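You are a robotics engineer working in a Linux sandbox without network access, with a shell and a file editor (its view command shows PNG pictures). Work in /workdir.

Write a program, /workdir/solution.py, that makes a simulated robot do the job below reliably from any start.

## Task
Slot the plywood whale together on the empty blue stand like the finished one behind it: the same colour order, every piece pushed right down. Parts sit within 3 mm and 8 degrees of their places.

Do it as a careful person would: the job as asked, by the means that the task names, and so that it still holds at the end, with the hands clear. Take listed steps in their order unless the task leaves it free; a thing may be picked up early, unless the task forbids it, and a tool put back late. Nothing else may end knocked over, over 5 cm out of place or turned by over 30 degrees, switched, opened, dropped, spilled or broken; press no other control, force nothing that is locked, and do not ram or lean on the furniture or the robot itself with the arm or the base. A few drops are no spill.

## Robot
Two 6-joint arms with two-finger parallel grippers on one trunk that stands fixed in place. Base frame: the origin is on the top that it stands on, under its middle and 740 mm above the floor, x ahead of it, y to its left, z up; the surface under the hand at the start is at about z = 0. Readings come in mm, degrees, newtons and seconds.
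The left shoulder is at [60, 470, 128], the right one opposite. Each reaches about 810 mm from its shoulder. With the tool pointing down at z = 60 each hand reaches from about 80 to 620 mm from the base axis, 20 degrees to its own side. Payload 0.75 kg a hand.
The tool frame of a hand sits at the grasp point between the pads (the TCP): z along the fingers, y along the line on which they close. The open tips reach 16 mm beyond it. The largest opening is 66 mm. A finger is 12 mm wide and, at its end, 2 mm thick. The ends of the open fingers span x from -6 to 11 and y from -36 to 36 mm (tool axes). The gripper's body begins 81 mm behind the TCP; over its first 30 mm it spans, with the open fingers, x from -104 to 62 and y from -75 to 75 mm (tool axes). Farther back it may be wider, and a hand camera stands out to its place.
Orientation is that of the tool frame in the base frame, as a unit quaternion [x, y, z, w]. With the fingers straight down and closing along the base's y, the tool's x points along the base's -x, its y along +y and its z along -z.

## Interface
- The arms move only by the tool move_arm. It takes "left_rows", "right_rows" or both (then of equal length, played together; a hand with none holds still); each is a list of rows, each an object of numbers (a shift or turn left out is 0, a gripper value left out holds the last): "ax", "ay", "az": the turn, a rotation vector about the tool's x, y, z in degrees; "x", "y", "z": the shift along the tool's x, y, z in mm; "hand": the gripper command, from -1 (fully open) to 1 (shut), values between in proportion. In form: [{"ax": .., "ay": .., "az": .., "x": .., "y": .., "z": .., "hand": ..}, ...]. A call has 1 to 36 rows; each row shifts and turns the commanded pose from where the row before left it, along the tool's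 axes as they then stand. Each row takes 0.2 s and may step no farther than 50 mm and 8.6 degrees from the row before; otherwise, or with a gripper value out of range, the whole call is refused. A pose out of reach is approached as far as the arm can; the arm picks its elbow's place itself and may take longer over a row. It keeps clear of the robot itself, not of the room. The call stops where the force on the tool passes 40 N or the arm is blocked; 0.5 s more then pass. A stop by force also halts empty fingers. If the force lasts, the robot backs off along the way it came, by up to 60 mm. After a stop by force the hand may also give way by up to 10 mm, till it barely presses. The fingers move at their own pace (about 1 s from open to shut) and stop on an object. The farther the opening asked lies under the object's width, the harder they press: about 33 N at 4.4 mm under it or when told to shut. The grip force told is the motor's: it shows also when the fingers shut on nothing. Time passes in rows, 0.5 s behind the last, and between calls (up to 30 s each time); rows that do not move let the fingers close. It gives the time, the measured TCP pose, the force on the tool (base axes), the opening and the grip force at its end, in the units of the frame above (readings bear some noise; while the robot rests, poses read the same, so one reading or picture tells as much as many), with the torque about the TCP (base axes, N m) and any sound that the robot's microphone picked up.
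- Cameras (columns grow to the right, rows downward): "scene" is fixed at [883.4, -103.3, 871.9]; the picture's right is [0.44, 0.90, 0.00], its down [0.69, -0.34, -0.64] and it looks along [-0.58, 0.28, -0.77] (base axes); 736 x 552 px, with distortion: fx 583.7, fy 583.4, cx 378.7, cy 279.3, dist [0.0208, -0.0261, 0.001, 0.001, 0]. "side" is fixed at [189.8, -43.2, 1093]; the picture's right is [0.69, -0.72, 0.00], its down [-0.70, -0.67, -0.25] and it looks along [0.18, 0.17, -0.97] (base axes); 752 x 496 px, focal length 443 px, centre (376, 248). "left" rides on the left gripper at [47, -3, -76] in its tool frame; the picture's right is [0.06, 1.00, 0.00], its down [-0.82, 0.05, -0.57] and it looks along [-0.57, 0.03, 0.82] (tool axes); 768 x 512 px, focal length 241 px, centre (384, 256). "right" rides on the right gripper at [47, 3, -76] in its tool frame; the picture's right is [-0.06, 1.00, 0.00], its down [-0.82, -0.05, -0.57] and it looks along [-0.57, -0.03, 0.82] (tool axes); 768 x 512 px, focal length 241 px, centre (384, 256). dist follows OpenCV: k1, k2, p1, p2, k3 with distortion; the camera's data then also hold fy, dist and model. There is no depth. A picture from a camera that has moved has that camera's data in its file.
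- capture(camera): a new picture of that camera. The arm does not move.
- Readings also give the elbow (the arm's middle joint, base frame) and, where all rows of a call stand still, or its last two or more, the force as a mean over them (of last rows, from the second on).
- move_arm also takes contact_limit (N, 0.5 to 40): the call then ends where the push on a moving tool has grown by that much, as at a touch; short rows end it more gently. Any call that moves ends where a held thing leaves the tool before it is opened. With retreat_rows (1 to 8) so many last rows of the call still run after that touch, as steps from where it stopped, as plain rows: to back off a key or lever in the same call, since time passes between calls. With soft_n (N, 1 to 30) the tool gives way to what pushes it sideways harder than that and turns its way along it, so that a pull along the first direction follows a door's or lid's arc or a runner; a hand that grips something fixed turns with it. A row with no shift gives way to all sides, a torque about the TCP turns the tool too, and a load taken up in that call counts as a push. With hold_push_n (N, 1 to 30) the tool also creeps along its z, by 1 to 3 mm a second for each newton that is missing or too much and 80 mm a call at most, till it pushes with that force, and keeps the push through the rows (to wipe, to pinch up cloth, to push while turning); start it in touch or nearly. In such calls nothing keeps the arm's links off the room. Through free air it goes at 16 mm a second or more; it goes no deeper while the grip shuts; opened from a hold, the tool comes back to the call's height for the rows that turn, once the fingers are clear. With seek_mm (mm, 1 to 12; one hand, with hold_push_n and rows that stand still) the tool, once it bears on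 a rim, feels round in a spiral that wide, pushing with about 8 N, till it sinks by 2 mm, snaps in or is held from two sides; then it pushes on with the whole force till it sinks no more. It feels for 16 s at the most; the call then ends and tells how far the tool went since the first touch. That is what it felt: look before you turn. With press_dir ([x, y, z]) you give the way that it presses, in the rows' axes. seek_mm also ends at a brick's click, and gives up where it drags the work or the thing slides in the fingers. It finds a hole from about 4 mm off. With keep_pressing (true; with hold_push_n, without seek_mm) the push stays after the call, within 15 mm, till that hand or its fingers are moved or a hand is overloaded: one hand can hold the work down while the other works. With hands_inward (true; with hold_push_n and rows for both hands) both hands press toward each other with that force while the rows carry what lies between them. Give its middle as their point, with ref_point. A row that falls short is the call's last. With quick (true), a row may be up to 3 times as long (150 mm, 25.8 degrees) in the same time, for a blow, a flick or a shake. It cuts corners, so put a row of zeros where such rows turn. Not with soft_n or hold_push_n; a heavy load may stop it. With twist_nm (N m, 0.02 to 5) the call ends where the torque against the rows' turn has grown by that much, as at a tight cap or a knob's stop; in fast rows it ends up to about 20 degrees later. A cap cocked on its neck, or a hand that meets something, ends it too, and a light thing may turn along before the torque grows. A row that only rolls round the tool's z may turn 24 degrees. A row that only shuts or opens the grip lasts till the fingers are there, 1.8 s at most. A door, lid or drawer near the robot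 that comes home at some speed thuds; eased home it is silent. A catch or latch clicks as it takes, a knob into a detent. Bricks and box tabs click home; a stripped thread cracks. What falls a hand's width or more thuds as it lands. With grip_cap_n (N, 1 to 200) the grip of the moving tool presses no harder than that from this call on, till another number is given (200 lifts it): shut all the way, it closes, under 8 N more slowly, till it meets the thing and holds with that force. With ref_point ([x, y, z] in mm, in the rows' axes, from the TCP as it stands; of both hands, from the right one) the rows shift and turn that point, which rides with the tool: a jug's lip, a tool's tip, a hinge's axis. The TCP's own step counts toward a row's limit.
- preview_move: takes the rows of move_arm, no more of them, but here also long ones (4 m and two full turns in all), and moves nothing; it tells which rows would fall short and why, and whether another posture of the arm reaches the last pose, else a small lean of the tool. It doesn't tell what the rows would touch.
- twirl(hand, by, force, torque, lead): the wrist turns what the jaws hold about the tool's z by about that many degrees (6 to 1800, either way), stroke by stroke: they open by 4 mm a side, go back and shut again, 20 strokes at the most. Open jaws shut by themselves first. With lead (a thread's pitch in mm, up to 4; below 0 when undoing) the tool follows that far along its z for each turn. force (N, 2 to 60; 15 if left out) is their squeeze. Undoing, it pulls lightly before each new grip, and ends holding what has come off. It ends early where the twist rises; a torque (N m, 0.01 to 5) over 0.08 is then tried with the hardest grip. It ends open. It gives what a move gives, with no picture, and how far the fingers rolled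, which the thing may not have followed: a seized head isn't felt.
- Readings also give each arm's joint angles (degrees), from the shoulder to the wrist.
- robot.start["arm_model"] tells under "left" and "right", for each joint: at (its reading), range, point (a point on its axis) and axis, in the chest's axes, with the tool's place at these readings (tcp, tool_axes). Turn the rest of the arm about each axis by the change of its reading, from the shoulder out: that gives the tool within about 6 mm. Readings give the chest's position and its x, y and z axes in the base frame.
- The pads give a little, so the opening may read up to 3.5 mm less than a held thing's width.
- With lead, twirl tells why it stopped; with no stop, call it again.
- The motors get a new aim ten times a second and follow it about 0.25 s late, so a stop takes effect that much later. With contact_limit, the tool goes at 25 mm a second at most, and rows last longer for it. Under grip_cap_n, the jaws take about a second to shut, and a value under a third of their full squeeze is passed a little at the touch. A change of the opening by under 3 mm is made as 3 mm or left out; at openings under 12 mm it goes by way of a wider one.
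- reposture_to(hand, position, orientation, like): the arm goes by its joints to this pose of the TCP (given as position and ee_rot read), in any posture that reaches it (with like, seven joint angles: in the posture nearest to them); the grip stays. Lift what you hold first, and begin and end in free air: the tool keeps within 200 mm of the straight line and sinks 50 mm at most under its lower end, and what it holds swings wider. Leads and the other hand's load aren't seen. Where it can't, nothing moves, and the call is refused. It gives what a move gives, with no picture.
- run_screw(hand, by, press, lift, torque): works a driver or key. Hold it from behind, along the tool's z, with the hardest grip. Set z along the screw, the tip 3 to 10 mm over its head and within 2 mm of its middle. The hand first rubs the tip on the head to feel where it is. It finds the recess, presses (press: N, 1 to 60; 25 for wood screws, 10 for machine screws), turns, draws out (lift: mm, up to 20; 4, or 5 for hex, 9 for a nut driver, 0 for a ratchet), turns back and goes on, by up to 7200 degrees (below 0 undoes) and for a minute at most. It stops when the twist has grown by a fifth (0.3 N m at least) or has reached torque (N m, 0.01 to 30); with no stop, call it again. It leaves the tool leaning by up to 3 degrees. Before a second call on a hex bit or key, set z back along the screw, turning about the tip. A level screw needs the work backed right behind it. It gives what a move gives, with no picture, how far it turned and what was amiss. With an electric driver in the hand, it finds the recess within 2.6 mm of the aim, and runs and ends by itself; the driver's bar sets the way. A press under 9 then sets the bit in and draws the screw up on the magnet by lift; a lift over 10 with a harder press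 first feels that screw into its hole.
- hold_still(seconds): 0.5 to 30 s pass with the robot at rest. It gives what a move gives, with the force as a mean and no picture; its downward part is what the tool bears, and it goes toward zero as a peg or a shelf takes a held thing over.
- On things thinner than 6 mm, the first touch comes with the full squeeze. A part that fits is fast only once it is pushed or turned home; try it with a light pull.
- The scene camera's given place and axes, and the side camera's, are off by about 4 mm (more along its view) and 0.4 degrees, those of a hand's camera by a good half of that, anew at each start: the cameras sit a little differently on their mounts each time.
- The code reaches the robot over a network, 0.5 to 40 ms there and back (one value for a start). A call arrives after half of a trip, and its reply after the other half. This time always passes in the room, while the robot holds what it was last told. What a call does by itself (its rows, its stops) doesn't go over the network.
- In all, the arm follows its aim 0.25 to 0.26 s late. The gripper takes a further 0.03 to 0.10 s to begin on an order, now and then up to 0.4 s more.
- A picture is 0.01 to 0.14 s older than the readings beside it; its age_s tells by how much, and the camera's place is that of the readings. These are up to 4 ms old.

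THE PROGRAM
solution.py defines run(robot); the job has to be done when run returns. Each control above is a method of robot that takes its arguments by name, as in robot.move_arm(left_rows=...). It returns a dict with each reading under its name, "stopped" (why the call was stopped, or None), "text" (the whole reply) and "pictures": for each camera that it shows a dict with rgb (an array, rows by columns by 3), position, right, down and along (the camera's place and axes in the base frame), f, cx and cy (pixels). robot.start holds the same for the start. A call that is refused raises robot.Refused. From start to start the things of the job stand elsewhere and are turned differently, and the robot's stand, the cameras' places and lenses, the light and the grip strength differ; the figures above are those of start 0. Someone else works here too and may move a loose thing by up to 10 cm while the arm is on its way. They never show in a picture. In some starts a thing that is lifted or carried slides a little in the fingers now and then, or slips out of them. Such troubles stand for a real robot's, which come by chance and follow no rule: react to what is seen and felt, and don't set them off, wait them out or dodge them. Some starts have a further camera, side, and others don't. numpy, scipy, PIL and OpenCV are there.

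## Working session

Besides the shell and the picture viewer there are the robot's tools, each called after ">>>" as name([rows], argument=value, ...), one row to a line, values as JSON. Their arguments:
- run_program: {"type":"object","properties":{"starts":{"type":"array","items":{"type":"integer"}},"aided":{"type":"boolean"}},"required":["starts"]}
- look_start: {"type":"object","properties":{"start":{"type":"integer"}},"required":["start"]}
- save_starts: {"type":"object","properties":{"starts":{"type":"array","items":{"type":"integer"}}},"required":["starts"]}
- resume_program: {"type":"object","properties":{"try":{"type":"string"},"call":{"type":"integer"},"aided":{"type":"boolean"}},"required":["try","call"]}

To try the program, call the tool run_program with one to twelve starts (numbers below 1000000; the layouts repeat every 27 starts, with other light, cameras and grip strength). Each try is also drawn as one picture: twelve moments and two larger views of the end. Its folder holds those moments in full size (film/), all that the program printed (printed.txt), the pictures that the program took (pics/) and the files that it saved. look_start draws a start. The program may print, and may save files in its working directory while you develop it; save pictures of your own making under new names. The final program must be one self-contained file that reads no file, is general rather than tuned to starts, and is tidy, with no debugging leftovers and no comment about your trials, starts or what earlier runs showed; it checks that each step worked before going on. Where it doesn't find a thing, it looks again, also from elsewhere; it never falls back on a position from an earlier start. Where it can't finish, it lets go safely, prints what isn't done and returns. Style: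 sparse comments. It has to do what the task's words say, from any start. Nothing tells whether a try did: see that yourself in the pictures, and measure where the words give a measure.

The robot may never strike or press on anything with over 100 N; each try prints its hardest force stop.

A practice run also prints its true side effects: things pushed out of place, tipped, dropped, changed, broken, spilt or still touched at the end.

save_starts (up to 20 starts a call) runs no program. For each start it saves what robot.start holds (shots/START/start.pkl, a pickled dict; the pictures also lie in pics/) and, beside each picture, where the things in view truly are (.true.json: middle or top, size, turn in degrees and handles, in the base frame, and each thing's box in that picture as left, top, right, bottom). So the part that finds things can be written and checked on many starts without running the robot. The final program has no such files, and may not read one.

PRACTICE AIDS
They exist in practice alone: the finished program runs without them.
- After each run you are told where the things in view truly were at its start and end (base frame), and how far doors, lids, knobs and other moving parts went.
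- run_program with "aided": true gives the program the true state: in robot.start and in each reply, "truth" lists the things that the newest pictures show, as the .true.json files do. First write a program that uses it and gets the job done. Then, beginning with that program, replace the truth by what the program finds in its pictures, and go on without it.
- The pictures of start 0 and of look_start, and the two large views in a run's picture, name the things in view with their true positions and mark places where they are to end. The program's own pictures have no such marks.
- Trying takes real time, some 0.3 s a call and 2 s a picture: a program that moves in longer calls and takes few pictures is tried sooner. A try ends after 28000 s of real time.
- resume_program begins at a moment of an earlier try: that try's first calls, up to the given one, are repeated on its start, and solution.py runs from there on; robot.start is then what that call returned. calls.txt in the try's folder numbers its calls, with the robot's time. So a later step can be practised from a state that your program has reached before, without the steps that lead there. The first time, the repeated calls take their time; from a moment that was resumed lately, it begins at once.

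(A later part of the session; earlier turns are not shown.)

```bash
cd /workdir; cat src/d_vision.py; cat dev/lib0.py
```

```text
# ---------------------------------------------------------------- seeing

class Thing:
    """A frame that rides on its parent. rest is where it is expected, give how far off it may be."""

    def __init__(self, name, parent=None, pose=np.eye(4), give=(0,) * 6, shape=None, colour=None):
        self.name, self.shape, self.colour = name, shape, colour
        self.put(parent, pose, give)

    def put(self, parent, pose, give=None):
        self.parent, self.pose, self.rest = parent, pose.copy(), pose.copy()
        if give is not None:
            self.give = np.array(give, float)

    def world(self):
        return self.pose if self.parent is None else self.parent.world() @ self.pose

    def rides_on(self, other):
        return self is other or (self.parent is not None and self.parent.rides_on(other))


# hue, its spread, least and most saturation, after balancing on the table's colour
COLOURS = {"red": (0, 9, 0.5, 1), "orange": (22, 8, 0.7, 1), "yellow": (46, 9, 0.66, 1), "green": (112, 26, 0.35, 1),
           "teal": (179, 20, 0.25, 1), "blue": (221, 14, 0.42, 1), "purple": (277, 22, 0.3, 1),
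           "wood": (26, 8, 0.4, 0.66), "table": (48, 9, 0.33, 0.6), "white": (0, 999, 0, 0.24)}
TABLE_RGB = np.array([1.0, 0.88, 0.535])


def step(x, width):
    return np.clip(0.5 + x / width, 0, 1)


def likeness(rgb, colour):
    """How well balanced pixels (0 to 1) fit a colour's name, from 0 to 1."""
    hsv = cv2.cvtColor(np.ascontiguousarray(rgb, np.float32).reshape(-1, 1, 3), cv2.COLOR_RGB2HSV).reshape(rgb.shape)
    hue, sat, value = np.moveaxis(hsv, -1, 0)
    if colour == "black":
        return step(0.26 - value, 0.1) * step(0.035 + 0.1 * value - sat * value, 0.025)
    mid, spread, low, high = COLOURS[colour]
    off = abs((hue - mid + 180) % 360 - 180)
    return (step(spread * 1.2 - off, spread * 0.8) * step(sat - low + (low == 0), 0.12) * step(high - sat + (high == 1), 0.1)
            * step(value - (0.3 if colour == "white" else 0.06), 0.06))


class View:
    """One picture, with its camera as a thing."""

    def __init__(self, picture, camera, balance, hidden=None):
        self.camera, self.hidden = camera, hidden
        self.rgb = cv2.GaussianBlur(picture["rgb"].astype(np.float32) * (balance / 255).astype(np.float32), (0, 0), 0.5)
        self.size = np.array(self.rgb.shape[1::-1])
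        self.f = np.array([picture["f"], picture.get("fy", picture["f"])])
        self.centre = np.array([picture["cx"], picture["cy"]]) - 0.5
        self.dist = picture.get("dist")
        self.maps = {}

    def pixels(self, local):
        xy = local[..., :2] / np.maximum(local[..., 2:], 1.0)
        if self.dist is not None:
            k1, k2, p1, p2, k3 = self.dist
            r2 = np.minimum((xy ** 2).sum(-1, keepdims=True), 1.5)
            xy = (xy * (1 + r2 * (k1 + r2 * (k2 + r2 * k3))) + 2 * xy * (xy @ [p2, p1])[..., None] + r2 * [p2, p1])
        return xy * self.f + self.centre

    def project(self, points):
        return self.pixels(apply(inv(self.camera.world()), points))

    def shows(self, px, margin=3):
        inside = ((px > margin) & (px < self.size - 1 - margin)).all(-1)
        return inside if self.hidden is None else inside & (self.sample(self.hidden, px) < 0.5)

    @staticmethod
    def sample(image, px):
        flat = np.clip(px, -1e4, 1e4).reshape(-1, 2).astype(np.float32)
        count = len(flat)
        flat = np.vstack([flat, np.zeros((1024 - count % 1024, 2), np.float32)]).reshape(-1, 1024, 2)
        out = cv2.remap(image, flat, None, cv2.INTER_LINEAR, borderMode=cv2.BORDER_REPLICATE)
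        return out.reshape((-1,) + image.shape[2:])[:count].reshape(px.shape[:-1] + image.shape[2:])

    def like(self, colour):
        if colour not in self.maps:
            self.maps[colour] = likeness(self.rgb, colour).astype(np.float32)
        return self.maps[colour]

    def first_hits(self, points, things):
        """For the rays through the points: how far along them each thing is met."""
        eye = self.camera.world()[:3, 3]
        backs = [inv(t.world()) for t in things]
        return np.array([t.shape.hit(apply(b, eye), apply(b, points)) for t, b in zip(things, backs)])

    def outline(self, thing, scene):
        """The thing's visible silhouette: its own points, their pixels, the normals, what lies behind."""
        T, camera = thing.world(), self.camera.world()
        own, normals = thing.shape.contour(apply(inv(T), camera[:3, 3]))
        local, normals = apply(inv(camera) @ T, own), normals @ (inv(camera) @ T)[:3, :3].T
        px = self.pixels(local)
        across = unit(normals[:, :2])
        keep = np.flatnonzero((local[:, 2] > 15) & self.shows(px + 3 * across) & self.shows(px - 3 * across))
        _, first = np.unique(np.c_[px[keep] // 2.5, across[keep] > 0.01], axis=0, return_index=True)
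        keep = keep[first]
        own, local, normals, px, across = (a[keep] for a in (own, local, normals, px, across))
        width = local[:, 2:] / self.f[0]
        eye_range = np.linalg.norm(local, axis=1)
        beyond = self.first_hits(apply(camera, local + normals * np.maximum(0.7, 1.5 * width)), scene)
        within = self.first_hits(apply(camera, local - normals * 1.5 * width), scene)
        others = np.array([t is not thing for t in scene])
        clear = ((beyond.min(0) - 1) * eye_range > -2) & (within[others].min(0, initial=np.inf) > 1 - 2 / eye_range)
        clear &= ~np.isfinite(beyond[~others][0])
        behind = np.where(np.isfinite(beyond.min(0)), np.array([t.colour for t in scene])[beyond.argmin(0)], "")
        return own[clear], px[clear], across[clear], behind[clear]

    def find_edges(self, px, across, colour, behind, reach):
        """How far along each normal the thing's colour ends, and how plain that edge is."""
        offsets = np.arange(-reach - 4, reach + 4.01, 0.5)
        spots = px[:, None] + across[:, None] * offsets[:, None]
        side = across[:, None, ::-1] * [1, -1]
        profile = sum(self.sample(self.rgb, spots + k * side) for k in (-0.8, 0, 0.8)) / 3
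        mine = ndimage.uniform_filter1d(likeness(profile, colour), 3, axis=1)
        finger = likeness(profile, "black")
        tone = np.log(profile + 0.06)
        change = tone[:, 4:] - tone[:, :-4]
        change = np.linalg.norm(change - 0.6 * change.mean(-1, keepdims=True), axis=-1)
        k = np.arange(8, len(offsets) - 8)
        strength = change[:, k - 2]
        peak = (strength >= change[:, k - 3]) & (strength > change[:, k - 1])
        alike = (behind == colour)[:, None]
        score = (peak * np.minimum(strength / 0.2, 1) * (1 + 0.3 * np.minimum(strength, 1)) * mine[:, k - 4]
                 * np.where(alike, 0.6, 1 - 0.9 * mine[:, k + 4]) * (1 - finger[:, k + 5]) * (strength > 0.05))
        best = k[(score * np.exp(-0.5 * (offsets[k] / reach) ** 2)).argmax(1)]
        rows = np.arange(len(px))
        window = profile[rows[:, None], best[:, None] + np.arange(-4, 5)]
        contrast = window[:, 0] - window[:, -1]
        share = ((window - window[:, -1:]) * contrast[:, None]).sum(-1) / ((contrast ** 2).sum(-1)[:, None] + 1e-6)
        fine = 0.5 * (np.clip(share, -0.2, 1.2).sum(1) - 4.5)
        return offsets[best] + np.clip(fine, -1, 1), np.minimum(score[rows, best - 8], 1)


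class Fit:
    """Moves the free things, cameras among them, till the silhouettes lie on the pictures' edges."""

    def __init__(self, views, seen, free, scene, reaches=(8, 5, 3, 2)):
        self.free = free
        self.prior = np.concatenate([1 / np.maximum(t.give, 1e-3) ** 2 for t in free])
        for reach in reaches:
            self.marks = []
            for view in views:
                for thing in seen:
                    own, px, across, behind = view.outline(thing, scene)
                    if len(own):
                        offset, plain = view.find_edges(px, across, thing.colour, behind, reach)
                        self.marks.append((view, thing, own, px + across * offset[:, None], across, plain))
            for scale in (reach / 2, reach / 3, reach / 4):
                self.improve(max(scale, 0.5))

    def improve(self, scale):
        normal = np.diag(self.prior)
        pull = -self.prior * np.concatenate([to_vec(inv(t.rest) @ t.pose) for t in self.free])
        for view, thing, own, found, across, plain in self.marks:
            camera, points = view.camera.world(), apply(thing.world(), own)
            local = apply(inv(camera), points)
            miss = ((found - view.pixels(local)) * across).sum(1)
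            slope = across * view.f / local[:, 2:]
            slope = np.c_[slope, -(slope * local[:, :2]).sum(1) / local[:, 2]] @ camera[:3, :3].T
            J = np.zeros((len(own), len(self.prior)))
            for i, node in enumerate(self.free):
                sign = int(thing.rides_on(node)) - int(view.camera.rides_on(node))
                if sign:
                    T = node.world()
                    g = slope @ T[:3, :3]
                    J[:, 6 * i:6 * i + 6] = sign * np.c_[g, np.radians(np.cross(apply(inv(T), points), g))]
            weight = plain * (plain > 0.15) / (1 + (miss / scale) ** 2) ** 2 / max(1, scale ** 2)
            normal += J.T @ (J * weight[:, None])
            pull += J.T @ (miss * weight)
        self.cov = np.linalg.inv(normal)
        for node, move in zip(self.free, (self.cov @ pull).reshape(-1, 6)):
            node.pose = node.pose @ from_vec(move)

    def support(self, *things, view=None):
        """The share and the number of the things' silhouette points that lie on an edge."""
        good = total = 0
        for v, thing, own, found, across, plain in self.marks:
            if thing in things and view in (None, v):
                miss = ((found - v.project(apply(thing.world(), own))) * across).sum(1)
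                good, total = good + ((abs(miss) < 1) & (plain > 0.15)).sum(), total + len(own)
        return good / max(total, 1), good

    def spread(self, node):
        i = 6 * self.free.index(node)
        return np.sqrt(np.diag(self.cov))[i:i + 6]


def table_balance(rgb):
    """Channel gains that give the table its usual colour."""
    rgb, gains = rgb[::4, ::4].astype(np.float32) / 255, np.ones(3)
    hue, sat, value = np.moveaxis(cv2.cvtColor(rgb, cv2.COLOR_RGB2HSV), -1, 0)
    table = (hue > 33) & (hue < 65) & (sat > 0.28) & (sat < 0.68) & (value > 0.2) & (value < 0.95)
    if table.mean() > 0.03:
        gains = TABLE_RGB / np.median(rgb[table] / rgb[table].sum(1, keepdims=True), axis=0)
    return np.clip(gains / gains.mean(), 0.8, 1.25)


def camera_pose(picture):
    R = np.array([picture["right"], picture["down"], picture["along"]], float).T
    return frame(picture["position"], Rotation.from_matrix(R).as_matrix())
import numpy as np, pickle, time
from scipy.spatial.transform import Rotation as Rot

def frame(p=(0,0,0), R=np.eye(3)):
    T=np.eye(4); T[:3,:3]=R; T[:3,3]=p; return T
def rot(axis,deg): return Rot.from_euler(axis,deg,degrees=True).as_matrix()
def inv(T): return frame(-T[:3,:3].T@T[:3,3],T[:3,:3].T)
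DOWN=rot('y',180)
def tool(p,yaw=0,tilt=0):
    return frame(p,rot('z',yaw)@rot('y',-tilt)@DOWN)
def reading(r,h): return frame(r[h+'_position'],Rot.from_quat(r[h+'_ee_rot']).as_matrix())
class Rig:
    def __init__(s,robot):
        s.robot=robot; s.r=robot.start; s.log=[]
        s.cmd={h:reading(s.r,h) for h in ('left','right')}
    def rows(s,h,T,step=35,turn=7):
        A=s.cmd[h]; v=Rot.from_matrix(A[:3,:3].T@T[:3,:3]).as_rotvec()
        n=int(max(1,np.ceil(np.linalg.norm(T[:3,3]-A[:3,3])/step),np.ceil(np.degrees(np.linalg.norm(v))/turn)))
        rows=[];P=A
        for i in range(1,n+1):
            Q=frame(A[:3,3]+(T[:3,3]-A[:3,3])*i/n,A[:3,:3]@Rot.from_rotvec(v*i/n).as_matrix())
            D=inv(P)@Q;a=Rot.from_matrix(D[:3,:3]).as_rotvec(degrees=True)
            rows.append(dict(zip(('x','y','z','ax','ay','az'),map(float,[*D[:3,3],*a]))));P=Q
        return rows
    def go(s,h,T,step=35,turn=7,**k):
        rows=s.rows(h,T,step,turn)+[{}]
        for i in range(0,len(rows),36):
            s.r=s.robot.move_arm(**{h+'_rows':rows[i:i+36]},**k)
        s.cmd[h]=T.copy()
        E=inv(T)@reading(s.r,h)
        print(h,'go',np.round(T[:3,3]),'err',np.round(E[:3,3],1),np.round(Rot.from_matrix(E[:3,:3]).as_rotvec(degrees=True),1),s.r[h+'_ft_force'],s.r[h+'_joint angles'],s.r['stopped'])
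        s.log.append(('go',h,T.copy(),{k:v for k,v in s.r.items() if k!='pictures'}))
    def grip(s,h,gap):
        s.r=s.robot.move_arm(**{h+'_rows':[{'hand':float(np.clip(1-gap/33,-1,1))}]})
    def shot(s,c):
        r=s.robot.capture(camera=c); p=r['pictures'][c]
        s.log.append(('shot',c,p,{k:v for k,v in s.r.items() if k!='pictures'},r.get('truth'),{h:T.copy() for h,T in s.cmd.items()}))
        return p
    def save(s): pickle.dump((s.robot.start,s.log),open('log.pkl','wb'))
SH={'left':np.array([60,470,128.]),'right':np.array([60,-470,128.])}
def fk(h,q):
    s=1 if h=='right' else -1
    A=rot('z',s*q[0]); R=A@rot('y',q[1]+q[2])@rot('z',s*q[3])@rot('y',q[4])@rot('z',s*q[5])
    return frame(SH[h]+A@(rot('y',q[1])@[60,0,300]+rot('y',q[1]+q[2])@[0,0,300])+R[:,2]*199.7,R)
def ik(h,T):
    s=1 if h=='right' else -1
    w=T[:3,3]-T[:3,2]*199.7-SH[h]; a=np.degrees(np.arctan2(w[1],w[0])); d=np.linalg.norm(w); L=np.hypot(60,300)
    e=np.degrees(np.arccos((d*d-L*L-9e4)/(600*L))); u=np.degrees(np.arctan2(np.hypot(w[0],w[1]),w[2])-np.arccos((d*d+L*L-9e4)/(2*d*L)))
    q2=u-11.31; q4=e+11.31
    r=Rot.from_matrix((rot('z',a)@rot('y',q2+q4)).T@T[:3,:3]).as_euler('ZYZ',degrees=True)
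    return np.array([s*a,q2,q4,s*r[0],r[1],s*r[2]])
def jrows(g,h,qs):
    rows=[]
    for q in qs:
        T=fk(h,q); rows+=g.rows(h,T); g.cmd[h]=T
    return rows
def jgo(g,h,qs,**k):
    rows=jrows(g,h,qs)
    for i in range(0,len(rows),36): g.r=g.robot.move_arm(**{h+'_rows':rows[i:i+36]},**k)
    g.log.append(('jgo',h,np.array(qs[-1]),{k:v for k,v in g.r.items() if k!='pictures'}))
def jmove(g,h,T):
    a=ik(h,g.cmd[h]); b=ik(h,T); n=int(abs(b-a).max()/4)+1
    jgo(g,h,[a+(b-a)*i/n for i in range(1,n+1)]+[b]); print(h,np.round(b),np.round(ik(h,reading(g.r,h))-b,2),g.r['stopped'])
```

```bash
cd /workdir; cat dev/ba.py dev/dbg.py dev/t3.py dev/tab.py dev/mont.py dev/zoom.py; cat shots/0/*scene*.true.json 2>/dev/null | head -50; ls shots/0 shots/0/pics; nproc; free -m; python3 -V; python3 -c "import cv2, scipy, numpy; print(cv2.__version__, scipy.__version__, numpy.__version__)"
```

```text
# joint refinement of parametric shapes and poses (development only)
def refine(views,seen,free,scene,builders,params,sig,iters=4,reaches=(3,2),verbose=True):
    """builders: {thing: f(params)->outline}; params: vector"""
    p0=params.copy()
    for it in range(iters):
        for t,b in builders.items():
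            s=t.shape; t.shape=Shape(b(params),s.half*2,s.place[1,1]<.5,s.bevel)
        f=Fit(views,seen,free,scene,reaches)
        n=len(f.prior); m=len(params)
        normal=np.diag(np.r_[f.prior,1/sig**2]); pull=np.r_[-f.prior*np.concatenate([to_vec(inv(t.rest)@t.pose) for t in free]),-(params-p0)/sig**2]
        D={}
        for t,b in builders.items():
            P=np.array(b(params),float); d=np.array([(np.array(b(params+np.eye(m)[j]*1e-3),float)-P)/1e-3 for j in range(m)])
            D[t]=(P,d)
        res=[]
        for view,thing,own,found,across,plain in f.marks:
            camera,points=view.camera.world(),apply(thing.world(),own)
            local=apply(inv(camera),points); miss=((found-view.pixels(local))*across).sum(1)
            slope=across*view.f/local[:,2:]; slope=np.c_[slope,-(slope*local[:,:2]).sum(1)/local[:,2]]@camera[:3,:3].T
            J=np.zeros((len(own),n+m))
            for i,node in enumerate(free):
                sign=int(thing.rides_on(node))-int(view.camera.rides_on(node))
                if sign:
                    T=node.world(); g=slope@T[:3,:3]; J[:,6*i:6*i+6]=sign*np.c_[g,np.radians(np.cross(apply(inv(T),points),g))]
            if thing in D:
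                P,d=D[thing]; uv=apply(inv(thing.shape.place),own)[:,:2]; g=(slope@(thing.world()@thing.shape.place)[:3,:3])[:,:2]
                A=P;B=np.roll(P,-1,0); tt=np.clip((((uv[:,None]-A)*(B-A)).sum(-1))/(((B-A)**2).sum(-1)+1e-9),0,1)
                k=np.linalg.norm(uv[:,None]-(A+tt[...,None]*(B-A)),axis=-1).argmin(1); tt=tt[np.arange(len(k)),k]
                dd=d[:,k]*(1-tt)[None,:,None]+d[:,(k+1)%len(P)]*tt[None,:,None]
                J[:,n:]=(dd*g[None]).sum(-1).T
            w=plain*(plain>.15)/(1+(miss/1.2)**2)**2
            normal+=J.T@(J*w[:,None]); pull+=J.T@(miss*w); res.append(miss[plain>.3])
        cov=np.linalg.inv(normal); mv=cov@pull
        for node,v in zip(free,mv[:n].reshape(-1,6)): node.pose=node.pose@from_vec(v)
        params=params+mv[n:]; res=np.concatenate(res)
        if verbose: print('iter',it,'median |res|',np.median(abs(res)).round(3),'mean',np.mean(res[abs(res)<1]).round(3),len(res))
    for t,b in builders.items():
        s=t.shape; t.shape=Shape(b(params),s.half*2,s.place[1,1]<.5,s.bevel)
    return params,np.sqrt(np.diag(cov))[n:],f
import cv2,numpy as np
def draw(view,fit=None,things=None,scene=None,sc=2,crop=None):
    im=(np.clip(view.rgb,0,1)**0.8*255).astype('uint8')[:,:,::-1]
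    im=cv2.resize(im,None,fx=sc,fy=sc,interpolation=cv2.INTER_CUBIC)
    def dot(p,c): cv2.circle(im,(int((p[0]+.5)*sc*16-8),int((p[1]+.5)*sc*16-8)),12,c,-1,cv2.LINE_AA,4)
    if fit is not None:
        for v,thing,own,found,across,plain in fit.marks:
            if v is not view: continue
            W=thing.world(); px=v.project(own@W[:3,:3].T+W[:3,3]); miss=((found-px)*across).sum(1)
            for p,m,q in zip(px,miss,plain): dot(p,(0,255,0) if abs(m)<1 and q>.15 else (0,0,255) if q>.15 else (255,0,255))
    for t in things or []:
        for p in view.outline(t,scene or things)[1]: dot(p,(255,255,0))
    if crop: im=im[crop[1]*sc:crop[3]*sc,crop[0]*sc:crop[2]*sc]
    return im
def sheet(ims,cols,out):
    H=max(i.shape[0] for i in ims);W=max(i.shape[1] for i in ims)
    ims=[cv2.copyMakeBorder(i,0,H-i.shape[0],0,W-i.shape[1],0) for i in ims]
    while len(ims)%cols: ims.append(ims[0]*0)
    cv2.imwrite(out,np.vstack([np.hstack(ims[i:i+cols]) for i in range(0,len(ims),cols)]))
exec(open('dev/t2.py').read().split("if __name__")[0]); exec(open('dev/ba.py').read())
# body: x along, z from the foot
belly1=[(-123,76),(-121,64),(-116,54),(-108,47),(-98,43),(-85,40.5)]
belly2=[(85,42),(100,46),(115,52),(128,60),(139,71),(147,85),(151,100),(153,114),(152,126),(147,134)]
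neck=[(123,134),(118,128),(117,118),(116,107),(112,100),(104,96),(95,95)]
head=[(-100,124),(-110,116),(-118,104),(-122,90)]
# slots from tail to head: x, bottom, top right, top left
slots=[(135,121,137,138),(81,69,96,99),(54,74,106,111),(27,80,117,121),(0,85,126,128),(-27,86,131,133),(-54,87,133,133),(-84,112,130,126)]
misc=[3.2,2.2,4.5,-70,-34,47,70,39.5,39,39,39.5]
pts=np.array(belly1+belly2+neck+head,float)
P0=np.r_[pts.ravel(),np.ravel(slots),misc]; n1=pts.size
def body_outline(p):
    q=p[:n1].reshape(-1,2); S=p[n1:n1+32].reshape(8,4); w,fl,dp,a,b,c,d,za,zb,zc,zd=p[n1+32:]
    def slot(x,bot,r,l):
        m=min(r,l)
        return [(x+w+fl,r+1e-2),(x+w+fl,m),(x+w,m-dp),(x+w,bot),(x-w,bot),(x-w,m-dp),(x-w-fl,m),(x-w-fl,l+1e-2)]
    o=list(q[:6])+[(a,za),(a,0),(b,0),(b,zb),(c,zc),(c,0),(d,0),(d,zd)]+list(q[6:16])+slot(*S[0])+list(q[16:23])
    for s in S[1:]: o+=slot(*s)
    return o+list(q[23:])
if __name__=='__main__':
    body=Thing('body',None,on_table(297,-7,-80)@shift(z=8),(1,1,0.01,1,.05,.5),shape=Shape(body_outline(P0),6),colour='teal')
    views=[]
    for i in (0,1,2,3,4,5,6,7,8,9,10,11,12,13,27,28,29,30):
        _,c,p,r,tr,cmd=shots[i]
        tool=frame(r[c+'_position'],Rotation.from_quat(r[c+'_ee_rot']).as_matrix())
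        e=([4,-7,3],[-.5,2.8,2.8]) if c=='right' else ([0,0,0],[.8,-1.5,1])
        true=frame(tool[:3,3]+e[0],Rotation.from_rotvec(e[1],degrees=True).as_matrix()@tool[:3,:3])
        cam=Thing('cam',None,true@inv(tool)@camera_pose(p),(3,3,3,2,2,2))
        v=View(p,cam,table_balance(p['rgb']))
        f=Fit([v],[stand,body],[cam],[stand,rail,body],(12,8,5,3,2)); print(i,to_vec(inv(cam.rest)@cam.pose),'%.2f %d'%f.support(body)); views.append(v)
    P,sd,f=refine(views,[stand,body],[v.camera for v in views]+[body],[stand,rail,body],{body:body_outline},P0,np.full(len(P0),2.),6)
    print(P[:n1].reshape(-1,2).T); print(P[n1:n1+32].reshape(8,4),sd[n1:n1+32].max()); print(P[n1+32:],sd[n1+32:]); print(to_vec(inv(body.rest)@body.pose),body.shape.low,body.shape.high)
    np.save('dev/bodyP.npy',P)
    sheet([draw(views[i],f,sc=2,crop=(100,100,650,360)) for i in (4,5)]+[draw(views[10],f,sc=2,crop=(100,270,650,512))],1,'dev/a.png')
import json,glob,pickle,numpy as np
def truth(s):
    T={}
    for f in sorted(glob.glob(f'shots/{s}/pics/*.true.json')):
        for t in json.load(open(f))['things']:
            k=t['name']
            if k=='grooved block': k+=str(t['centre'])
            T[k]=t
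    return T
if __name__=='__main__':
  for s in range(40):
    T=truth(s); d=pickle.load(open(f'shots/{s}/start.pkl','rb'))
    print('---',s, list(d['pictures']), 'scene',d['pictures']['scene']['position'],d['pictures']['scene']['rgb'].shape,d['pictures']['scene']['f'],'L',d['left_position'],'R',d['right_position'],'sh',d['arm_model']['left']['point'][1],d['chest position'])
    if s<28:
      print('; '.join(f"{k.replace('whale ','').split('[')[0]} {int(t['centre'][0])},{int(t['centre'][1])}@{int(t['yaw'])}" for k,t in T.items()))
import sys,cv2,numpy as np,os
# mont.py out cols scale [crop x0,y0,x1,y1] files
out=sys.argv[1]; cols=int(sys.argv[2]); sc=float(sys.argv[3]); fs=sys.argv[4:]
crop=None
if ',' in fs[0]: crop=list(map(int,fs[0].split(','))); fs=fs[1:]
ims=[]
for f in fs:
    im=cv2.imread(f)
    if crop: im=im[crop[1]:crop[3],crop[0]:crop[2]]
    im=cv2.resize(im,None,fx=sc,fy=sc,interpolation=cv2.INTER_CUBIC if sc>1 else cv2.INTER_AREA)
    cv2.putText(im,os.path.basename(f)[:-4],(4,16),0,0.55,(0,0,255),2); ims.append(im)
H=max(i.shape[0] for i in ims);W=max(i.shape[1] for i in ims)
ims=[cv2.copyMakeBorder(i,0,H-i.shape[0],0,W-i.shape[1],0) for i in ims]
while len(ims)%cols: ims.append(ims[0]*0)
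cv2.imwrite(out,np.vstack([np.hstack(ims[i:i+cols]) for i in range(0,len(ims),cols)]))
import sys,cv2,numpy as np
# zoom.py out scale file:x0,y0,x1,y1 ...
sc=int(sys.argv[2]); ims=[]
for a in sys.argv[3:]:
    f,c=a.split(':'); c=list(map(int,c.split(',')))
    im=cv2.imread(f)[c[1]:c[3],c[0]:c[2]]
    im=(255*(im/255.)**0.75).astype('uint8')
    im=cv2.resize(im,None,fx=sc,fy=sc,interpolation=cv2.INTER_CUBIC)
    for x in range((c[0]//20+1)*20,c[2],20): X=int((x-c[0]+.5)*sc); cv2.line(im,(X,0),(X,8),(0,0,255)); cv2.putText(im,str(x),(X-12,20),0,.4,(0,0,255))
    for y in range((c[1]//20+1)*20,c[3],20): Y=int((y-c[1]+.5)*sc); cv2.line(im,(0,Y),(8,Y),(0,0,255)); cv2.putText(im,str(y),(10,Y+4),0,.4,(0,0,255))
    ims.append(im)
W=max(i.shape[1] for i in ims)
cv2.imwrite(sys.argv[1],np.vstack([cv2.copyMakeBorder(i,0,4,0,W-i.shape[1],0) for i in ims]))
shots/0:
pics
start.pkl

shots/0/pics:
000_left.json
000_left.png
000_left.true.json
000_right.json
000_right.png
000_right.true.json
000_scene.json
000_scene.png
000_scene.true.json
000_side.json
000_side.png
000_side.true.json
2
               total        used        free      shared  buff/cache   available
Mem:            3984         275        3716          13         212        3709
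Swap:              0           0           0
Python 3.13.15
4.12.0 1.16.1 2.3.5
```

View /workdir/start0/pics/000_scene.png

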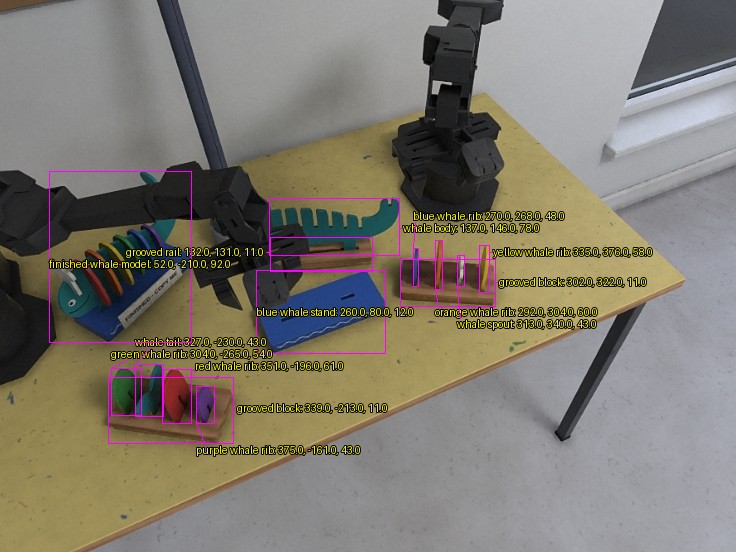

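```bash
cd /workdir; python3 dev/tab.py | grep -v '^---' | head -28; ls runs/005_start2/pics | grep png | tr '\n' ' '; cat dev/exp1.py dev/t2.py
```

```text
blue stand 260,80@89; body 137,146@71; red rib 351,-196@56; orange rib 292,304@59; yellow rib 335,376@59; green rib 304,-265@56; blue rib 270,268@59; purple rib 375,-161@56; tail 327,-230@56; spout 313,340@59; grooved block 339,-213@56; grooved block 302,322@59; grooved rail 132,131@71; finished model 52,-210@124
blue stand 399,-56@-76; body 135,-152@71; red rib 315,-312@96; orange rib 189,164@71; yellow rib 216,244@71; green rib 324,-395@96; blue rib 176,124@71; purple rib 311,-270@96; tail 320,-354@96; spout 202,204@71; grooved block 318,-333@96; grooved block 195,184@71; grooved rail 130,-166@71
blue stand 153,9@-92; body 300,-23@-80; red rib 165,247@-59; orange rib 206,-283@-76; yellow rib 226,-365@-76; green rib 121,319@-59; blue rib 196,-242@-76; purple rib 186,211@-59; tail 143,283@-59; spout 216,-324@-76; grooved rail 297,-7@-80; grooved block 211,-304@-76; finished model 391,308@-48; grooved block 154,265@-59
blue stand 297,-10@74; body 137,20@106; red rib 131,-244@115; orange rib 379,226@90; yellow rib 379,310@90; green rib 167,-320@115; blue rib 379,184@90; purple rib 113,-206@115; tail 149,-282@115; spout 379,268@90; grooved block 379,247@90; grooved rail 141,5@106; grooved block 140,-263@115; finished model -89,-228@121
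blue stand 197,-16@91; body 96,20@91; red rib 115,-235@78; orange rib 192,233@84; yellow rib 201,317@84; green rib 97,-317@78; blue rib 188,192@84; purple rib 124,-194@78; tail 106,-276@78; spout 197,275@84; grooved block 195,254@84; grooved rail 97,4@91; grooved block 111,-256@78
blue stand 348,77@72; body 180,147@73; red rib 355,-146@94; orange rib 240,387@56; yellow rib 286,457@56; green rib 361,-230@94; blue rib 216,353@56; purple rib 352,-104@94; tail 358,-188@94; spout 263,422@56; grooved block 356,-167@94; grooved rail 176,132@73; grooved block 251,405@56
blue stand 219,80@-94; body 93,173@92; red rib 106,-151@71; orange rib 228,387@54; yellow rib 277,456@54; green rib 78,-230@71; blue rib 203,353@54; purple rib 120,-111@71; tail 92,-191@71; spout 252,421@54; grooved block 240,404@54; grooved rail 94,157@92
blue stand 226,-68@81; body 106,-86@85; red rib 285,-288@123; orange rib 70,222@61; yellow rib 111,296@61; green rib 330,-359@123; blue rib 50,185@61; purple rib 262,-253@123; tail 307,-323@123; spout 90,259@61; grooved block 296,-306@123; grooved rail 105,-101@85; grooved block 80,241@61
blue stand 220,101@85; body 97,141@96; red rib 173,-239@68; orange rib 263,329@90; yellow rib 264,413@90; green rib 142,-317@68; blue rib 263,287@90; purple rib 188,-200@68; tail 157,-278@68; spout 263,371@90; grooved block 263,350@90; grooved rail 99,126@96; grooved block 165,-259@68
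blue stand 317,-128@-90; body 123,-78@112; red rib 209,-378@114; orange rib 319,85@55; yellow rib 367,154@55; green rib 244,-454@114; blue rib 295,51@55; purple rib 192,-339@114; tail 227,-416@114; spout 343,120@55; grooved block 331,102@55; grooved rail 129,-92@112; grooved block 218,-397@114; finished model -41,-218@107
blue stand 128,20@83; body 298,-25@-89; red rib 54,240@-87; orange rib 119,-233@-57; yellow rib 165,-303@-57; green rib 50,324@-87; blue rib 96,-198@-57; purple rib 56,198@-87; tail 52,282@-87; spout 142,-268@-57; finished model 365,300@-66; grooved rail 298,-9@-89; grooved block 130,-250@-57; grooved block 53,261@-87
blue stand 276,51@-71; body 95,165@76; red rib 149,-223@78; orange rib 330,343@127; yellow rib 279,410@127; green rib 131,-305@78; blue rib 355,309@127; purple rib 158,-182@78; tail 140,-264@78; spout 305,376@127; grooved block 317,359@127; grooved rail 91,150@76; grooved block 144,-244@78; finished model -2,-212@96
blue stand 335,57@71; body 175,94@71; red rib 157,-158@89; orange rib 230,388@86; yellow rib 237,472@86; green rib 155,-242@89; blue rib 227,346@86; purple rib 158,-116@89; tail 156,-200@89; spout 234,430@86; grooved rail 170,80@71; grooved block 157,-179@89; grooved block 232,409@86
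blue stand 156,-40@-86; body 290,1@-71; red rib 80,190@-110; orange rib 51,-246@-94; yellow rib 45,-330@-94; green rib 109,269@-110; blue rib 54,-204@-94; purple rib 66,151@-110; tail 94,230@-110; spout 48,-288@-94; grooved rail 285,16@-71; grooved block 87,210@-110; grooved block 49,-267@-94; finished model 422,321@-48
blue stand 262,76@-85; body 104,138@104; red rib 169,-234@95; orange rib 209,350@79; yellow rib 225,432@79; green rib 177,-318@95; blue rib 201,309@79; purple rib 165,-192@95; tail 173,-276@95; spout 217,391@79; grooved block 213,370@79; grooved block 171,-255@95; grooved rail 108,123@104
blue stand 277,-103@88; body 148,-96@96; red rib 360,-354@102; orange rib 271,112@80; yellow rib 285,195@80; green rib 378,-436@102; blue rib 264,70@80; purple rib 350,-313@102; tail 369,-395@102; spout 278,153@80; grooved block 364,-375@102; grooved block 274,132@80
blue stand 240,6@-112; body 95,132@95; red rib 113,-222@72; orange rib 294,307@77; yellow rib 312,389@77; green rib 88,-302@72; blue rib 285,266@77; purple rib 126,-181@72; tail 100,-262@72; spout 303,348@77; grooved block 299,327@77; grooved block 107,-242@72; grooved rail 97,116@95
blue stand 227,-23@107; body 97,71@89; red rib 289,-296@109; orange rib 221,254@96; yellow rib 212,338@96; green rib 316,-375@109; blue rib 225,212@96; purple rib 275,-256@109; tail 303,-336@109; spout 216,296@96; grooved block 296,-316@109; grooved block 218,275@96; grooved rail 97,56@89; finished model -77,-219@118
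blue stand 285,-110@65; body 150,-97@91; red rib 245,-404@119; orange rib 216,147@77; yellow rib 235,228@77; green rib 285,-477@119; blue rib 206,106@77; purple rib 225,-367@119; tail 265,-440@119; spout 225,187@77; grooved block 255,-422@119; grooved rail 151,-112@91; grooved block 221,167@77
blue stand 135,-2@-88; body 275,-73@-71; red rib 193,230@-113; orange rib 56,-216@-104; yellow rib 37,-297@-104; green rib 226,307@-113; blue rib 66,-175@-104; purple rib 177,191@-113; tail 210,268@-113; spout 47,-256@-104; grooved rail 270,-58@-71; grooved block 202,249@-113; finished model 429,337@-67; grooved block 51,-236@-104
blue stand 291,-128@105; body 133,-170@91; red rib 367,-367@125; orange rib 297,183@115; yellow rib 262,259@115; green rib 415,-436@125; blue rib 315,145@115; purple rib 343,-333@125; tail 391,-401@125; spout 280,221@115; grooved block 288,202@115; grooved rail 133,-185@91; grooved block 379,-384@125; finished model -91,-218@119
blue stand 249,82@97; body 123,161@81; red rib 298,-190@54; orange rib 228,341@93; yellow rib 224,425@93; green rib 248,-258@54; blue rib 230,299@93; purple rib 323,-156@54; tail 273,-224@54; spout 226,383@93; grooved block 286,-207@54; grooved block 227,362@93; grooved rail 121,146@81; finished model 75,-219@86
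blue stand 316,47@80; body 149,104@120; red rib 218,-259@93; orange rib 335,254@82; yellow rib 347,337@82; green rib 223,-343@93; blue rib 329,212@82; purple rib 215,-217@93; tail 220,-301@93; spout 341,295@82; grooved block 338,275@82; grooved block 219,-280@93; grooved rail 157,91@120; finished model -79,-211@109
blue stand 240,126@93; body 140,179@90; red rib 331,-163@72; orange rib 319,351@84; yellow rib 328,434@84; green rib 305,-243@72; blue rib 315,309@84; purple rib 344,-123@72; tail 318,-203@72; spout 324,393@84; grooved block 325,-183@72; grooved rail 140,164@90; grooved block 322,372@84
blue stand 305,63@96; body 147,174@67; red rib 238,-183@64; orange rib 323,296@83; yellow rib 333,379@83; green rib 202,-259@64; blue rib 319,254@83; purple rib 256,-145@64; tail 220,-221@64; spout 328,338@83; grooved block 326,317@83; grooved block 229,-202@64; grooved rail 141,159@67; finished model -12,-217@96
blue stand 276,46@79; body 136,114@85; red rib 263,-190@91; orange rib 282,394@117; yellow rib 244,468@117; green rib 264,-274@91; blue rib 301,356@117; purple rib 263,-148@91; tail 264,-232@91; spout 263,431@117; grooved block 272,412@117; grooved block 264,-211@91
blue stand 127,-114@79; body 265,-147@-89; red rib 45,188@-99; orange rib 235,-382@-63; yellow rib 273,-457@-63; green rib 58,271@-99; blue rib 216,-344@-63; purple rib 38,147@-99; tail 52,230@-99; spout 254,-419@-63; grooved rail 265,-132@-89; finished model 434,62@-90; grooved block 244,-400@-63; grooved block 48,209@-99
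blue stand 260,80@89; body 137,146@71; red rib 351,-196@56; orange rib 292,304@59; yellow rib 335,376@59; green rib 304,-265@56; blue rib 270,268@59; purple rib 375,-161@56; tail 327,-230@56; spout 313,340@59; grooved block 339,-213@56; grooved block 302,322@59; finished model 52,-210@124; grooved rail 132,131@71
000_left.png 000_right.png 000_scene.png 000_side.png 005_right.png 007_right.png 009_right.png 011_right.png 014_right.png 016_right.png 018_right.png 020_right.png 023_right.png 025_right.png 027_right.png 029_right.png 032_right.png 034_right.png 036_right.png 039_right.png 041_right.png 043_right.png 046_right.png 049_left.png 052_left.png 054_left.png 056_left.png 059_left.png 061_left.png 063_left.png 066_left.png 068_left.png 070_left.png 073_left.png 075_left.png 078_scene.png 079_side.png def run(robot):
    g=Rig(robot)
    T={t['name']:t for t in robot.start['truth']}
    # start 2: stand 153,9 ; body 300,-23 yaw -80 ; model 391,308
    g.go('left',tool((330,300,300)))
    g.go('right',tool((300,-207,260)))
    h='right'
    for p,yaw,tilt in [((300,-23,240),0,0),((230,-23,200),10,0),((190,-30,150),10,25),((190,-30,110),10,50),((215,-90,110),10,50),((215,40,110),10,50),((190,-30,220),10,20),
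                       ((153,0,220),0,0),((170,0,140),0,0),((170,-40,70),0,0),((170,40,70),0,0),((170,0,200),0,0),((170,0,200),60,0),((170,0,200),90,0),((200,-100,230),90,20),
                       ((220,-300,230),10,0),((220,-300,160),10,0),((230,-230,190),-80,20),((220,-300,250),0,0)]:
        g.go(h,tool(p,yaw,tilt)); g.shot(h)
    g.go('right',tool((350,-300,280)))
    h='left'
    for p,yaw,tilt in [((380,290,290),40,0),((330,240,230),42,25),((310,220,170),42,45),((250,200,250),0,0),((170,265,230),30,0),((170,265,160),30,0),((200,170,170),120,25),((200,100,240),0,0),((170,0,200),0,0),((170,0,200),-90,0),((300,0,260),-80,0),((300,0,260),0,0)]:
        g.go(h,tool(p,yaw,tilt)); g.shot(h)
    g.go('left',tool((330,400,320)))
    g.shot('scene'); g.shot('side')
    g.save()
import sys,pickle,time; sys.path.insert(0,'dev'); from dbg import *
exec(''.join(open(f'src/{n}.py').read() for n in ('a_geom','b_shape','d_vision')))
np.set_printoptions(precision=2,suppress=True,linewidth=170)
start,log=pickle.load(open('runs/005_start2/log.pkl','rb'))
shots=[e for e in log if e[0]=='shot']
stand=Thing('stand',None,on_table(153,9,-92),shape=Shape(rounded_box(220,90,6),24,False,0.8),colour='blue')
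rail=Thing('rail',None,on_table(297,-7,-80),shape=Shape(rounded_box(200,56,4),22,False,2),colour='wood')
def rect(v,T,ys,x0,x1,z0,z1,sc):
    X,Z=np.meshgrid(np.arange(x0,x1,1/sc),np.arange(z1,z0,-1/sc))
    px=v.project(apply(T,np.stack([X,X*0+ys,Z],-1)))
    im=(np.clip(v.sample(v.rgb,px),0,1)**.75*255).astype('uint8')[:,:,::-1].copy()
    for x in range(int(np.ceil(x0/20))*20,x1,20): cv2.line(im,(int((x-x0)*sc),0),(int((x-x0)*sc),9999),(0,0,255),1); cv2.putText(im,str(x),(int((x-x0)*sc)+2,12),0,.45,(0,0,255))
    for z in range(int(np.ceil(z0/20))*20,z1,20): cv2.line(im,(0,int((z1-z)*sc)),(9999,int((z1-z)*sc)),(0,0,255),1); cv2.putText(im,str(z),(2,int((z1-z)*sc)-2),0,.45,(0,0,255))
    return im
if __name__=='__main__':
  ims=[]
  for i in (4,5):
    _,c,p,r,tr,cmd=shots[i]
    tool=frame(r[c+'_position'],Rotation.from_quat(r[c+'_ee_rot']).as_matrix())
    true=frame(tool[:3,3]+[4,-7,3],Rotation.from_rotvec([-.5,2.8,2.8],degrees=True).as_matrix()@tool[:3,:3])
    cam=Thing('cam',None,true@inv(tool)@camera_pose(p),(3,3,3,2,2,2))
    v=View(p,cam,table_balance(p['rgb']))
    f=Fit([v],[stand,rail],[cam],[stand,rail],(20,12,8,5,3,2))
    print(i,to_vec(inv(cam.rest)@cam.pose),f.support(rail))
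    ims.append(rect(v,rail.world(),-3,-135,165,0,160,5))
  sheet(ims,1,'dev/a.png')
```

```bash
cd /workdir; python3 dev/mont.py dev/a.png 5 0.5 $(ls runs/005_start2/pics/*.png | tail -n 22 | head -20)
```

```text
(no output)
```

View /workdir/dev/a.png

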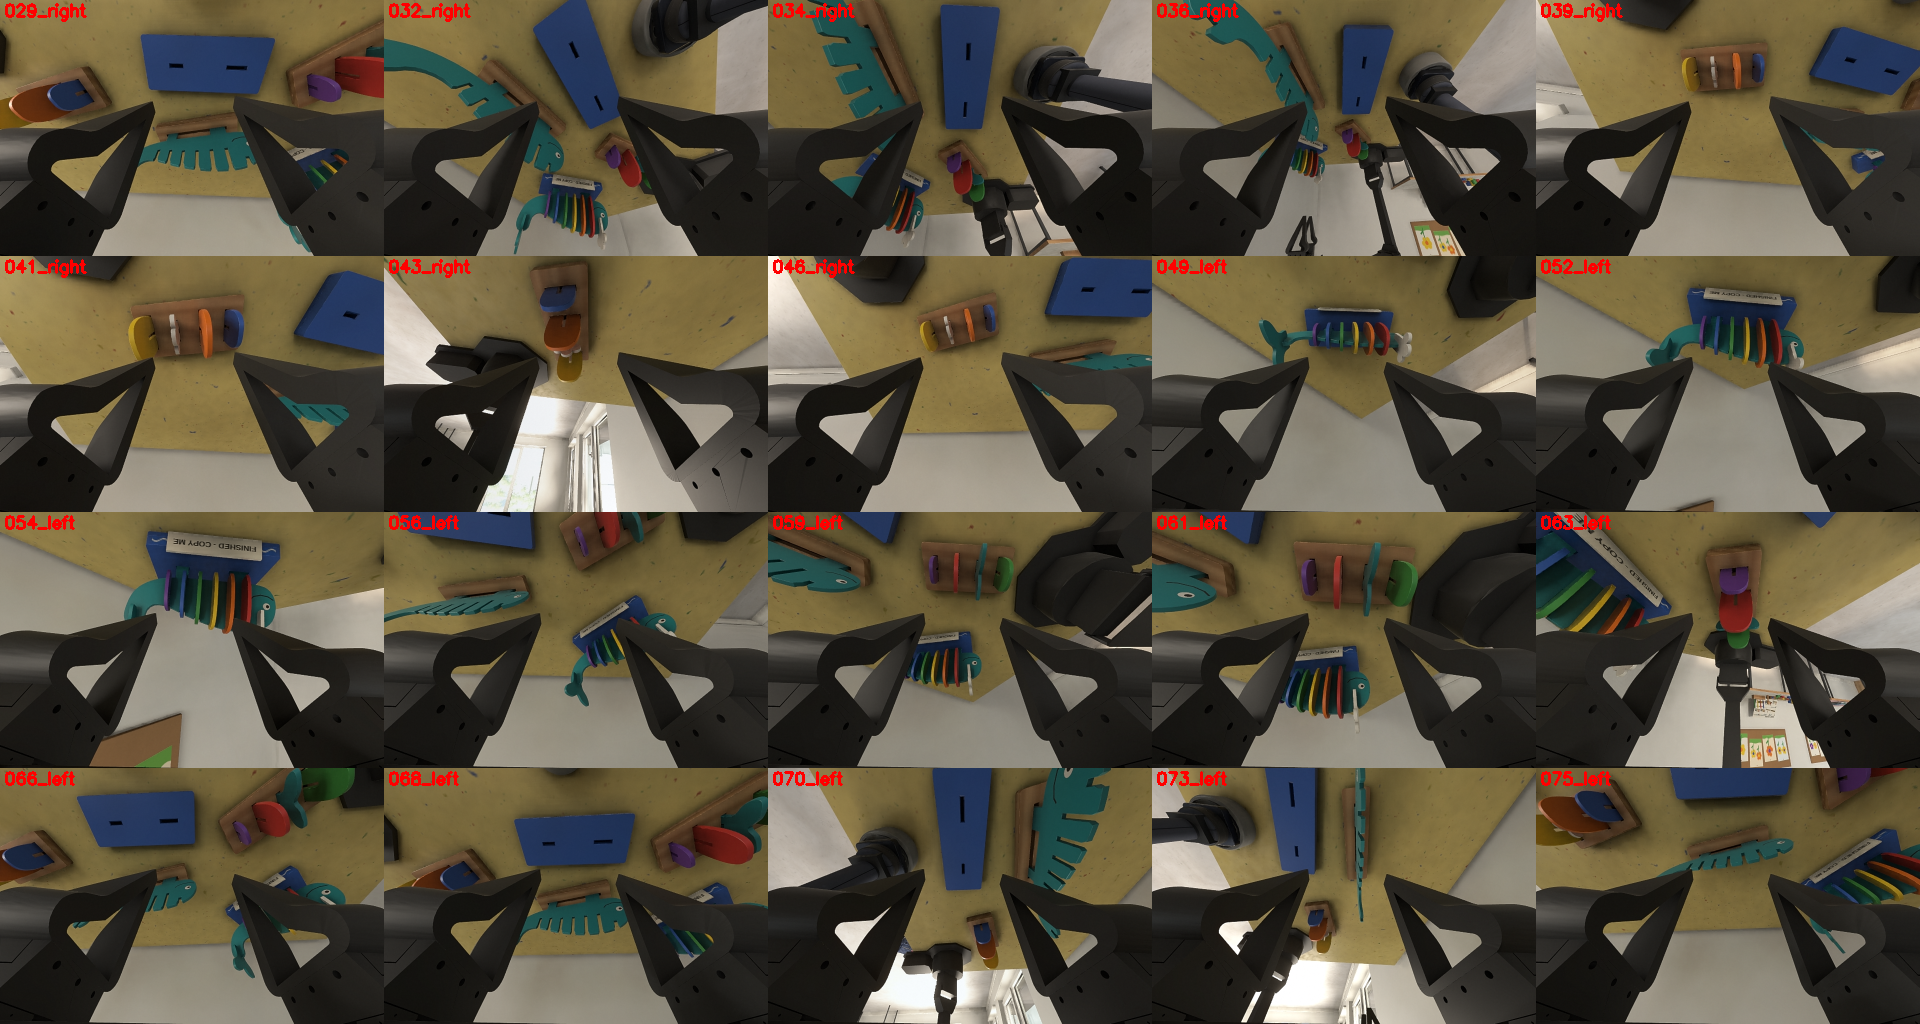

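```bash
cd /workdir; python3 - <<'E'
import pickle,numpy as np
np.set_printoptions(precision=2,suppress=True,linewidth=170)
for s in (0,1,7,30):
    d=pickle.load(open(f'shots/{s}/start.pkl','rb'))
    print(s,d['chest position'],d['chest axes'])
    for h in ('left','right'):
        m=d['arm_model'][h]; print(h,np.array(m['point'])[1], d[h+'_joint angles'])
print(d.keys()); print(d['arm_model']['right']); print({k:v for k,v in d['pictures']['left'].items() if k!='rgb'})
print(open('shots/0/pics/000_scene.true.json').read()[:1500])
P=np.load('dev/bodyP.npy'); print(P[-11:])
E
python3 dev/zoom.py dev/a.png 5 runs/005_start2/pics/043_right.png:290,0,480,260; python3 dev/zoom.py dev/b.png 5 runs/005_start2/pics/063_left.png:290,60,480,320;  python3 dev/zoom.py dev/c.png 4 runs/005_start2/pics/049_left.png:200,90,540,230 runs/005_start2/pics/061_left.png:260,40,560,230; python3 dev/mont.py dev/a.png 3 0.7 dev/a.png dev/b.png dev/c.png
```

```text
0 [-0.1, -0.1, 128.0] [[1.0, 0.0004, 0.0], [-0.0004, 1.0, 0.0], [0.0, 0.0, 1.0]]
left [ 60. 470.   0.] [37.8, -3.9, 0.0, 83.1, 0.0, 101.6, 37.6]
right [  60. -470.    0.] [56.1, 41.1, 0.0, 29.6, 0.0, 110.2, 55.9]
1 [-0.1, 0.2, 127.9] [[1.0, 0.0004, 0.0], [-0.0004, 1.0, 0.0], [0.0, 0.0, 1.0]]
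left [ 60. 470.   0.] [61.4, 25.1, 0.0, 46.1, 0.1, 109.8, 61.1]
right [  60. -470.    0.] [40.3, 5.8, 0.0, 84.8, 0.0, 90.2, 40.0]
7 [-0.1, 0.0, 128.0] [[1.0, 0.0004, 0.0], [-0.0004, 1.0, 0.0], [0.0, 0.0, 1.0]]
left [ 60. 470.   0.] [54.4, 29.3, 0.0, 50.4, 0.0, 101.4, 54.1]
right [  60. -470.    0.] [29.7, 6.8, 0.0, 83.8, -0.2, 90.3, 29.5]
30 [0.0, -0.1, 128.0] [[1.0, 0.0004, 0.0], [-0.0004, 1.0, 0.0], [0.0, 0.0, 1.0]]
left [ 60. 470.   0.] [42.1, 12.8, 0.0, 75.7, 0.0, 92.5, 41.9]
right [  60. -470.    0.] [52.1, 17.7, 0.0, 63.9, 0.0, 99.3, 51.9]
dict_keys(['stopped', 'text', 'clock', 'left_position', 'left_ee_rot', 'left_ft_force', 'left_ft_torque', 'left_finger_gap', 'left_grasp_force', 'left_joint angles', 'left_elbow', 'right_position', 'right_ee_rot', 'right_ft_force', 'right_ft_torque', 'right_finger_gap', 'right_grasp_force', 'right_joint angles', 'right_elbow', 'chest position', 'chest axes', 'pictures', 'arm_model'])
{'at': [52.14, 17.69, 0.0, 63.92, 0.04, 99.3, 51.91], 'range': [[-175.0, 175.0], [-104.0, 70.0], [0.0, 0.0], [2.0, 178.0], [-175.0, 175.0], [-105.0, 126.0], [-175.0, 175.0]], 'point': [[60.0, -470.0, -48.0], [60.0, -470.0, 0.0], [60.0, -470.0, 0.0], [150.8, -353.2, 267.8], [272.2, -197.0, 296.9], [332.9, -118.9, 311.5], [331.9, -120.2, 206.8]], 'axis': [[0.0, 0.0, 1.0], [-0.7895, 0.6137, 0.0], [0.0, 0.0, 0.0], [-0.7895, 0.6137, 0.0], [0.6072, 0.781, 0.146], [-0.7896, 0.6137, 0.0007], [-0.0102, -0.0121, -0.9999]], 'slides': [False, False, False, False, False, False, False], 'tcp': [331.0, -121.3, 111.8], 'tool_axes': [[-1.0, -0.0033, 0.0095], [-0.0034, 0.9999, -0.0121], [-0.0094, -0.0121, -0.9999]]}
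{'position': array([325.9, 184.4, 291.2]), 'right': array([-0.06,  1.  ,  0.01]), 'down': array([0.82, 0.04, 0.57]), 'along': array([ 0.56,  0.04, -0.82]), 'f': 240.7, 'cx': 384.0, 'cy': 256.0, 'age_s': 0.046}
{"time_s": 0.0, "things": [{"name": "blue whale stand", "centre": [260.0, 80.0, 12.0], "size": [220.0, 90.0, 24.0], "yaw": 89.0, "tilt": 0, "foot_top_z": [0.0, 24.0], "box": [256, 270, 385, 353]}, {"name": "whale body", "centre": [137.0, 146.0, 78.0], "size": [278.0, 6.0, 139.0], "yaw": 71.0, "tilt": 0, "foot_top_z": [8.0, 147.0], "box": [269, 198, 399, 255]}, {"name": "red whale rib", "centre": [351.0, -196.0, 61.0], "size": [6.0, 58.0, 106.0], "yaw": 56.0, "tilt": 0, "foot_top_z": [8.0, 114.0], "box": [162, 369, 191, 423]}, {"name": "orange whale rib", "centre": [292.0, 304.0, 60.0], "size": [6.0, 58.0, 104.0], "yaw": 59.0, "tilt": 0, "foot_top_z": [8.0, 113.0], "box": [435, 240, 442, 289]}, {"name": "yellow whale rib", "centre": [335.0, 376.0, 58.0], "size": [6.0, 56.0, 99.0], "yaw": 59.0, "tilt": 0, "foot_top_z": [8.0, 107.0], "box": [479, 245, 489, 292]}, {"name": "green whale rib", "centre": [304.0, -265.0, 54.0], "size": [6.0, 53.0, 91.0], "yaw": 56.0, "tilt": 0, "foot_top_z": [8.0, 99.0], "box": [111, 368, 141, 415]}, {"name": "blue whale rib", "centre": [270.0, 268.0, 48.0], "size": [6.0, 49.0, 81.0], "yaw": 59.0, "tilt": 0, "foot_top_z": [8.0, 89.0], "box": [413, 248, 418, 286]}, {"name": "purple whale rib", "centre": [375.0, -161.0, 43.0], "size": [6.0, 44.0, 70.0], "yaw": 56.0, "tilt": 0, "foot_top_z": [8.0, 78.0], "box": [196, 386, 214, 423]}, {"name": "whale tail", "centre": [327.0, -230.0, 43.0], "size": [6.0, 87.0, 71.0], "yaw": 56.0, "tilt": 0, "foot_top_z": 
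[  3.44   2.06   4.91 -69.24 -33.65  46.97  70.21  38.13  38.53  37.98  39.15]
```

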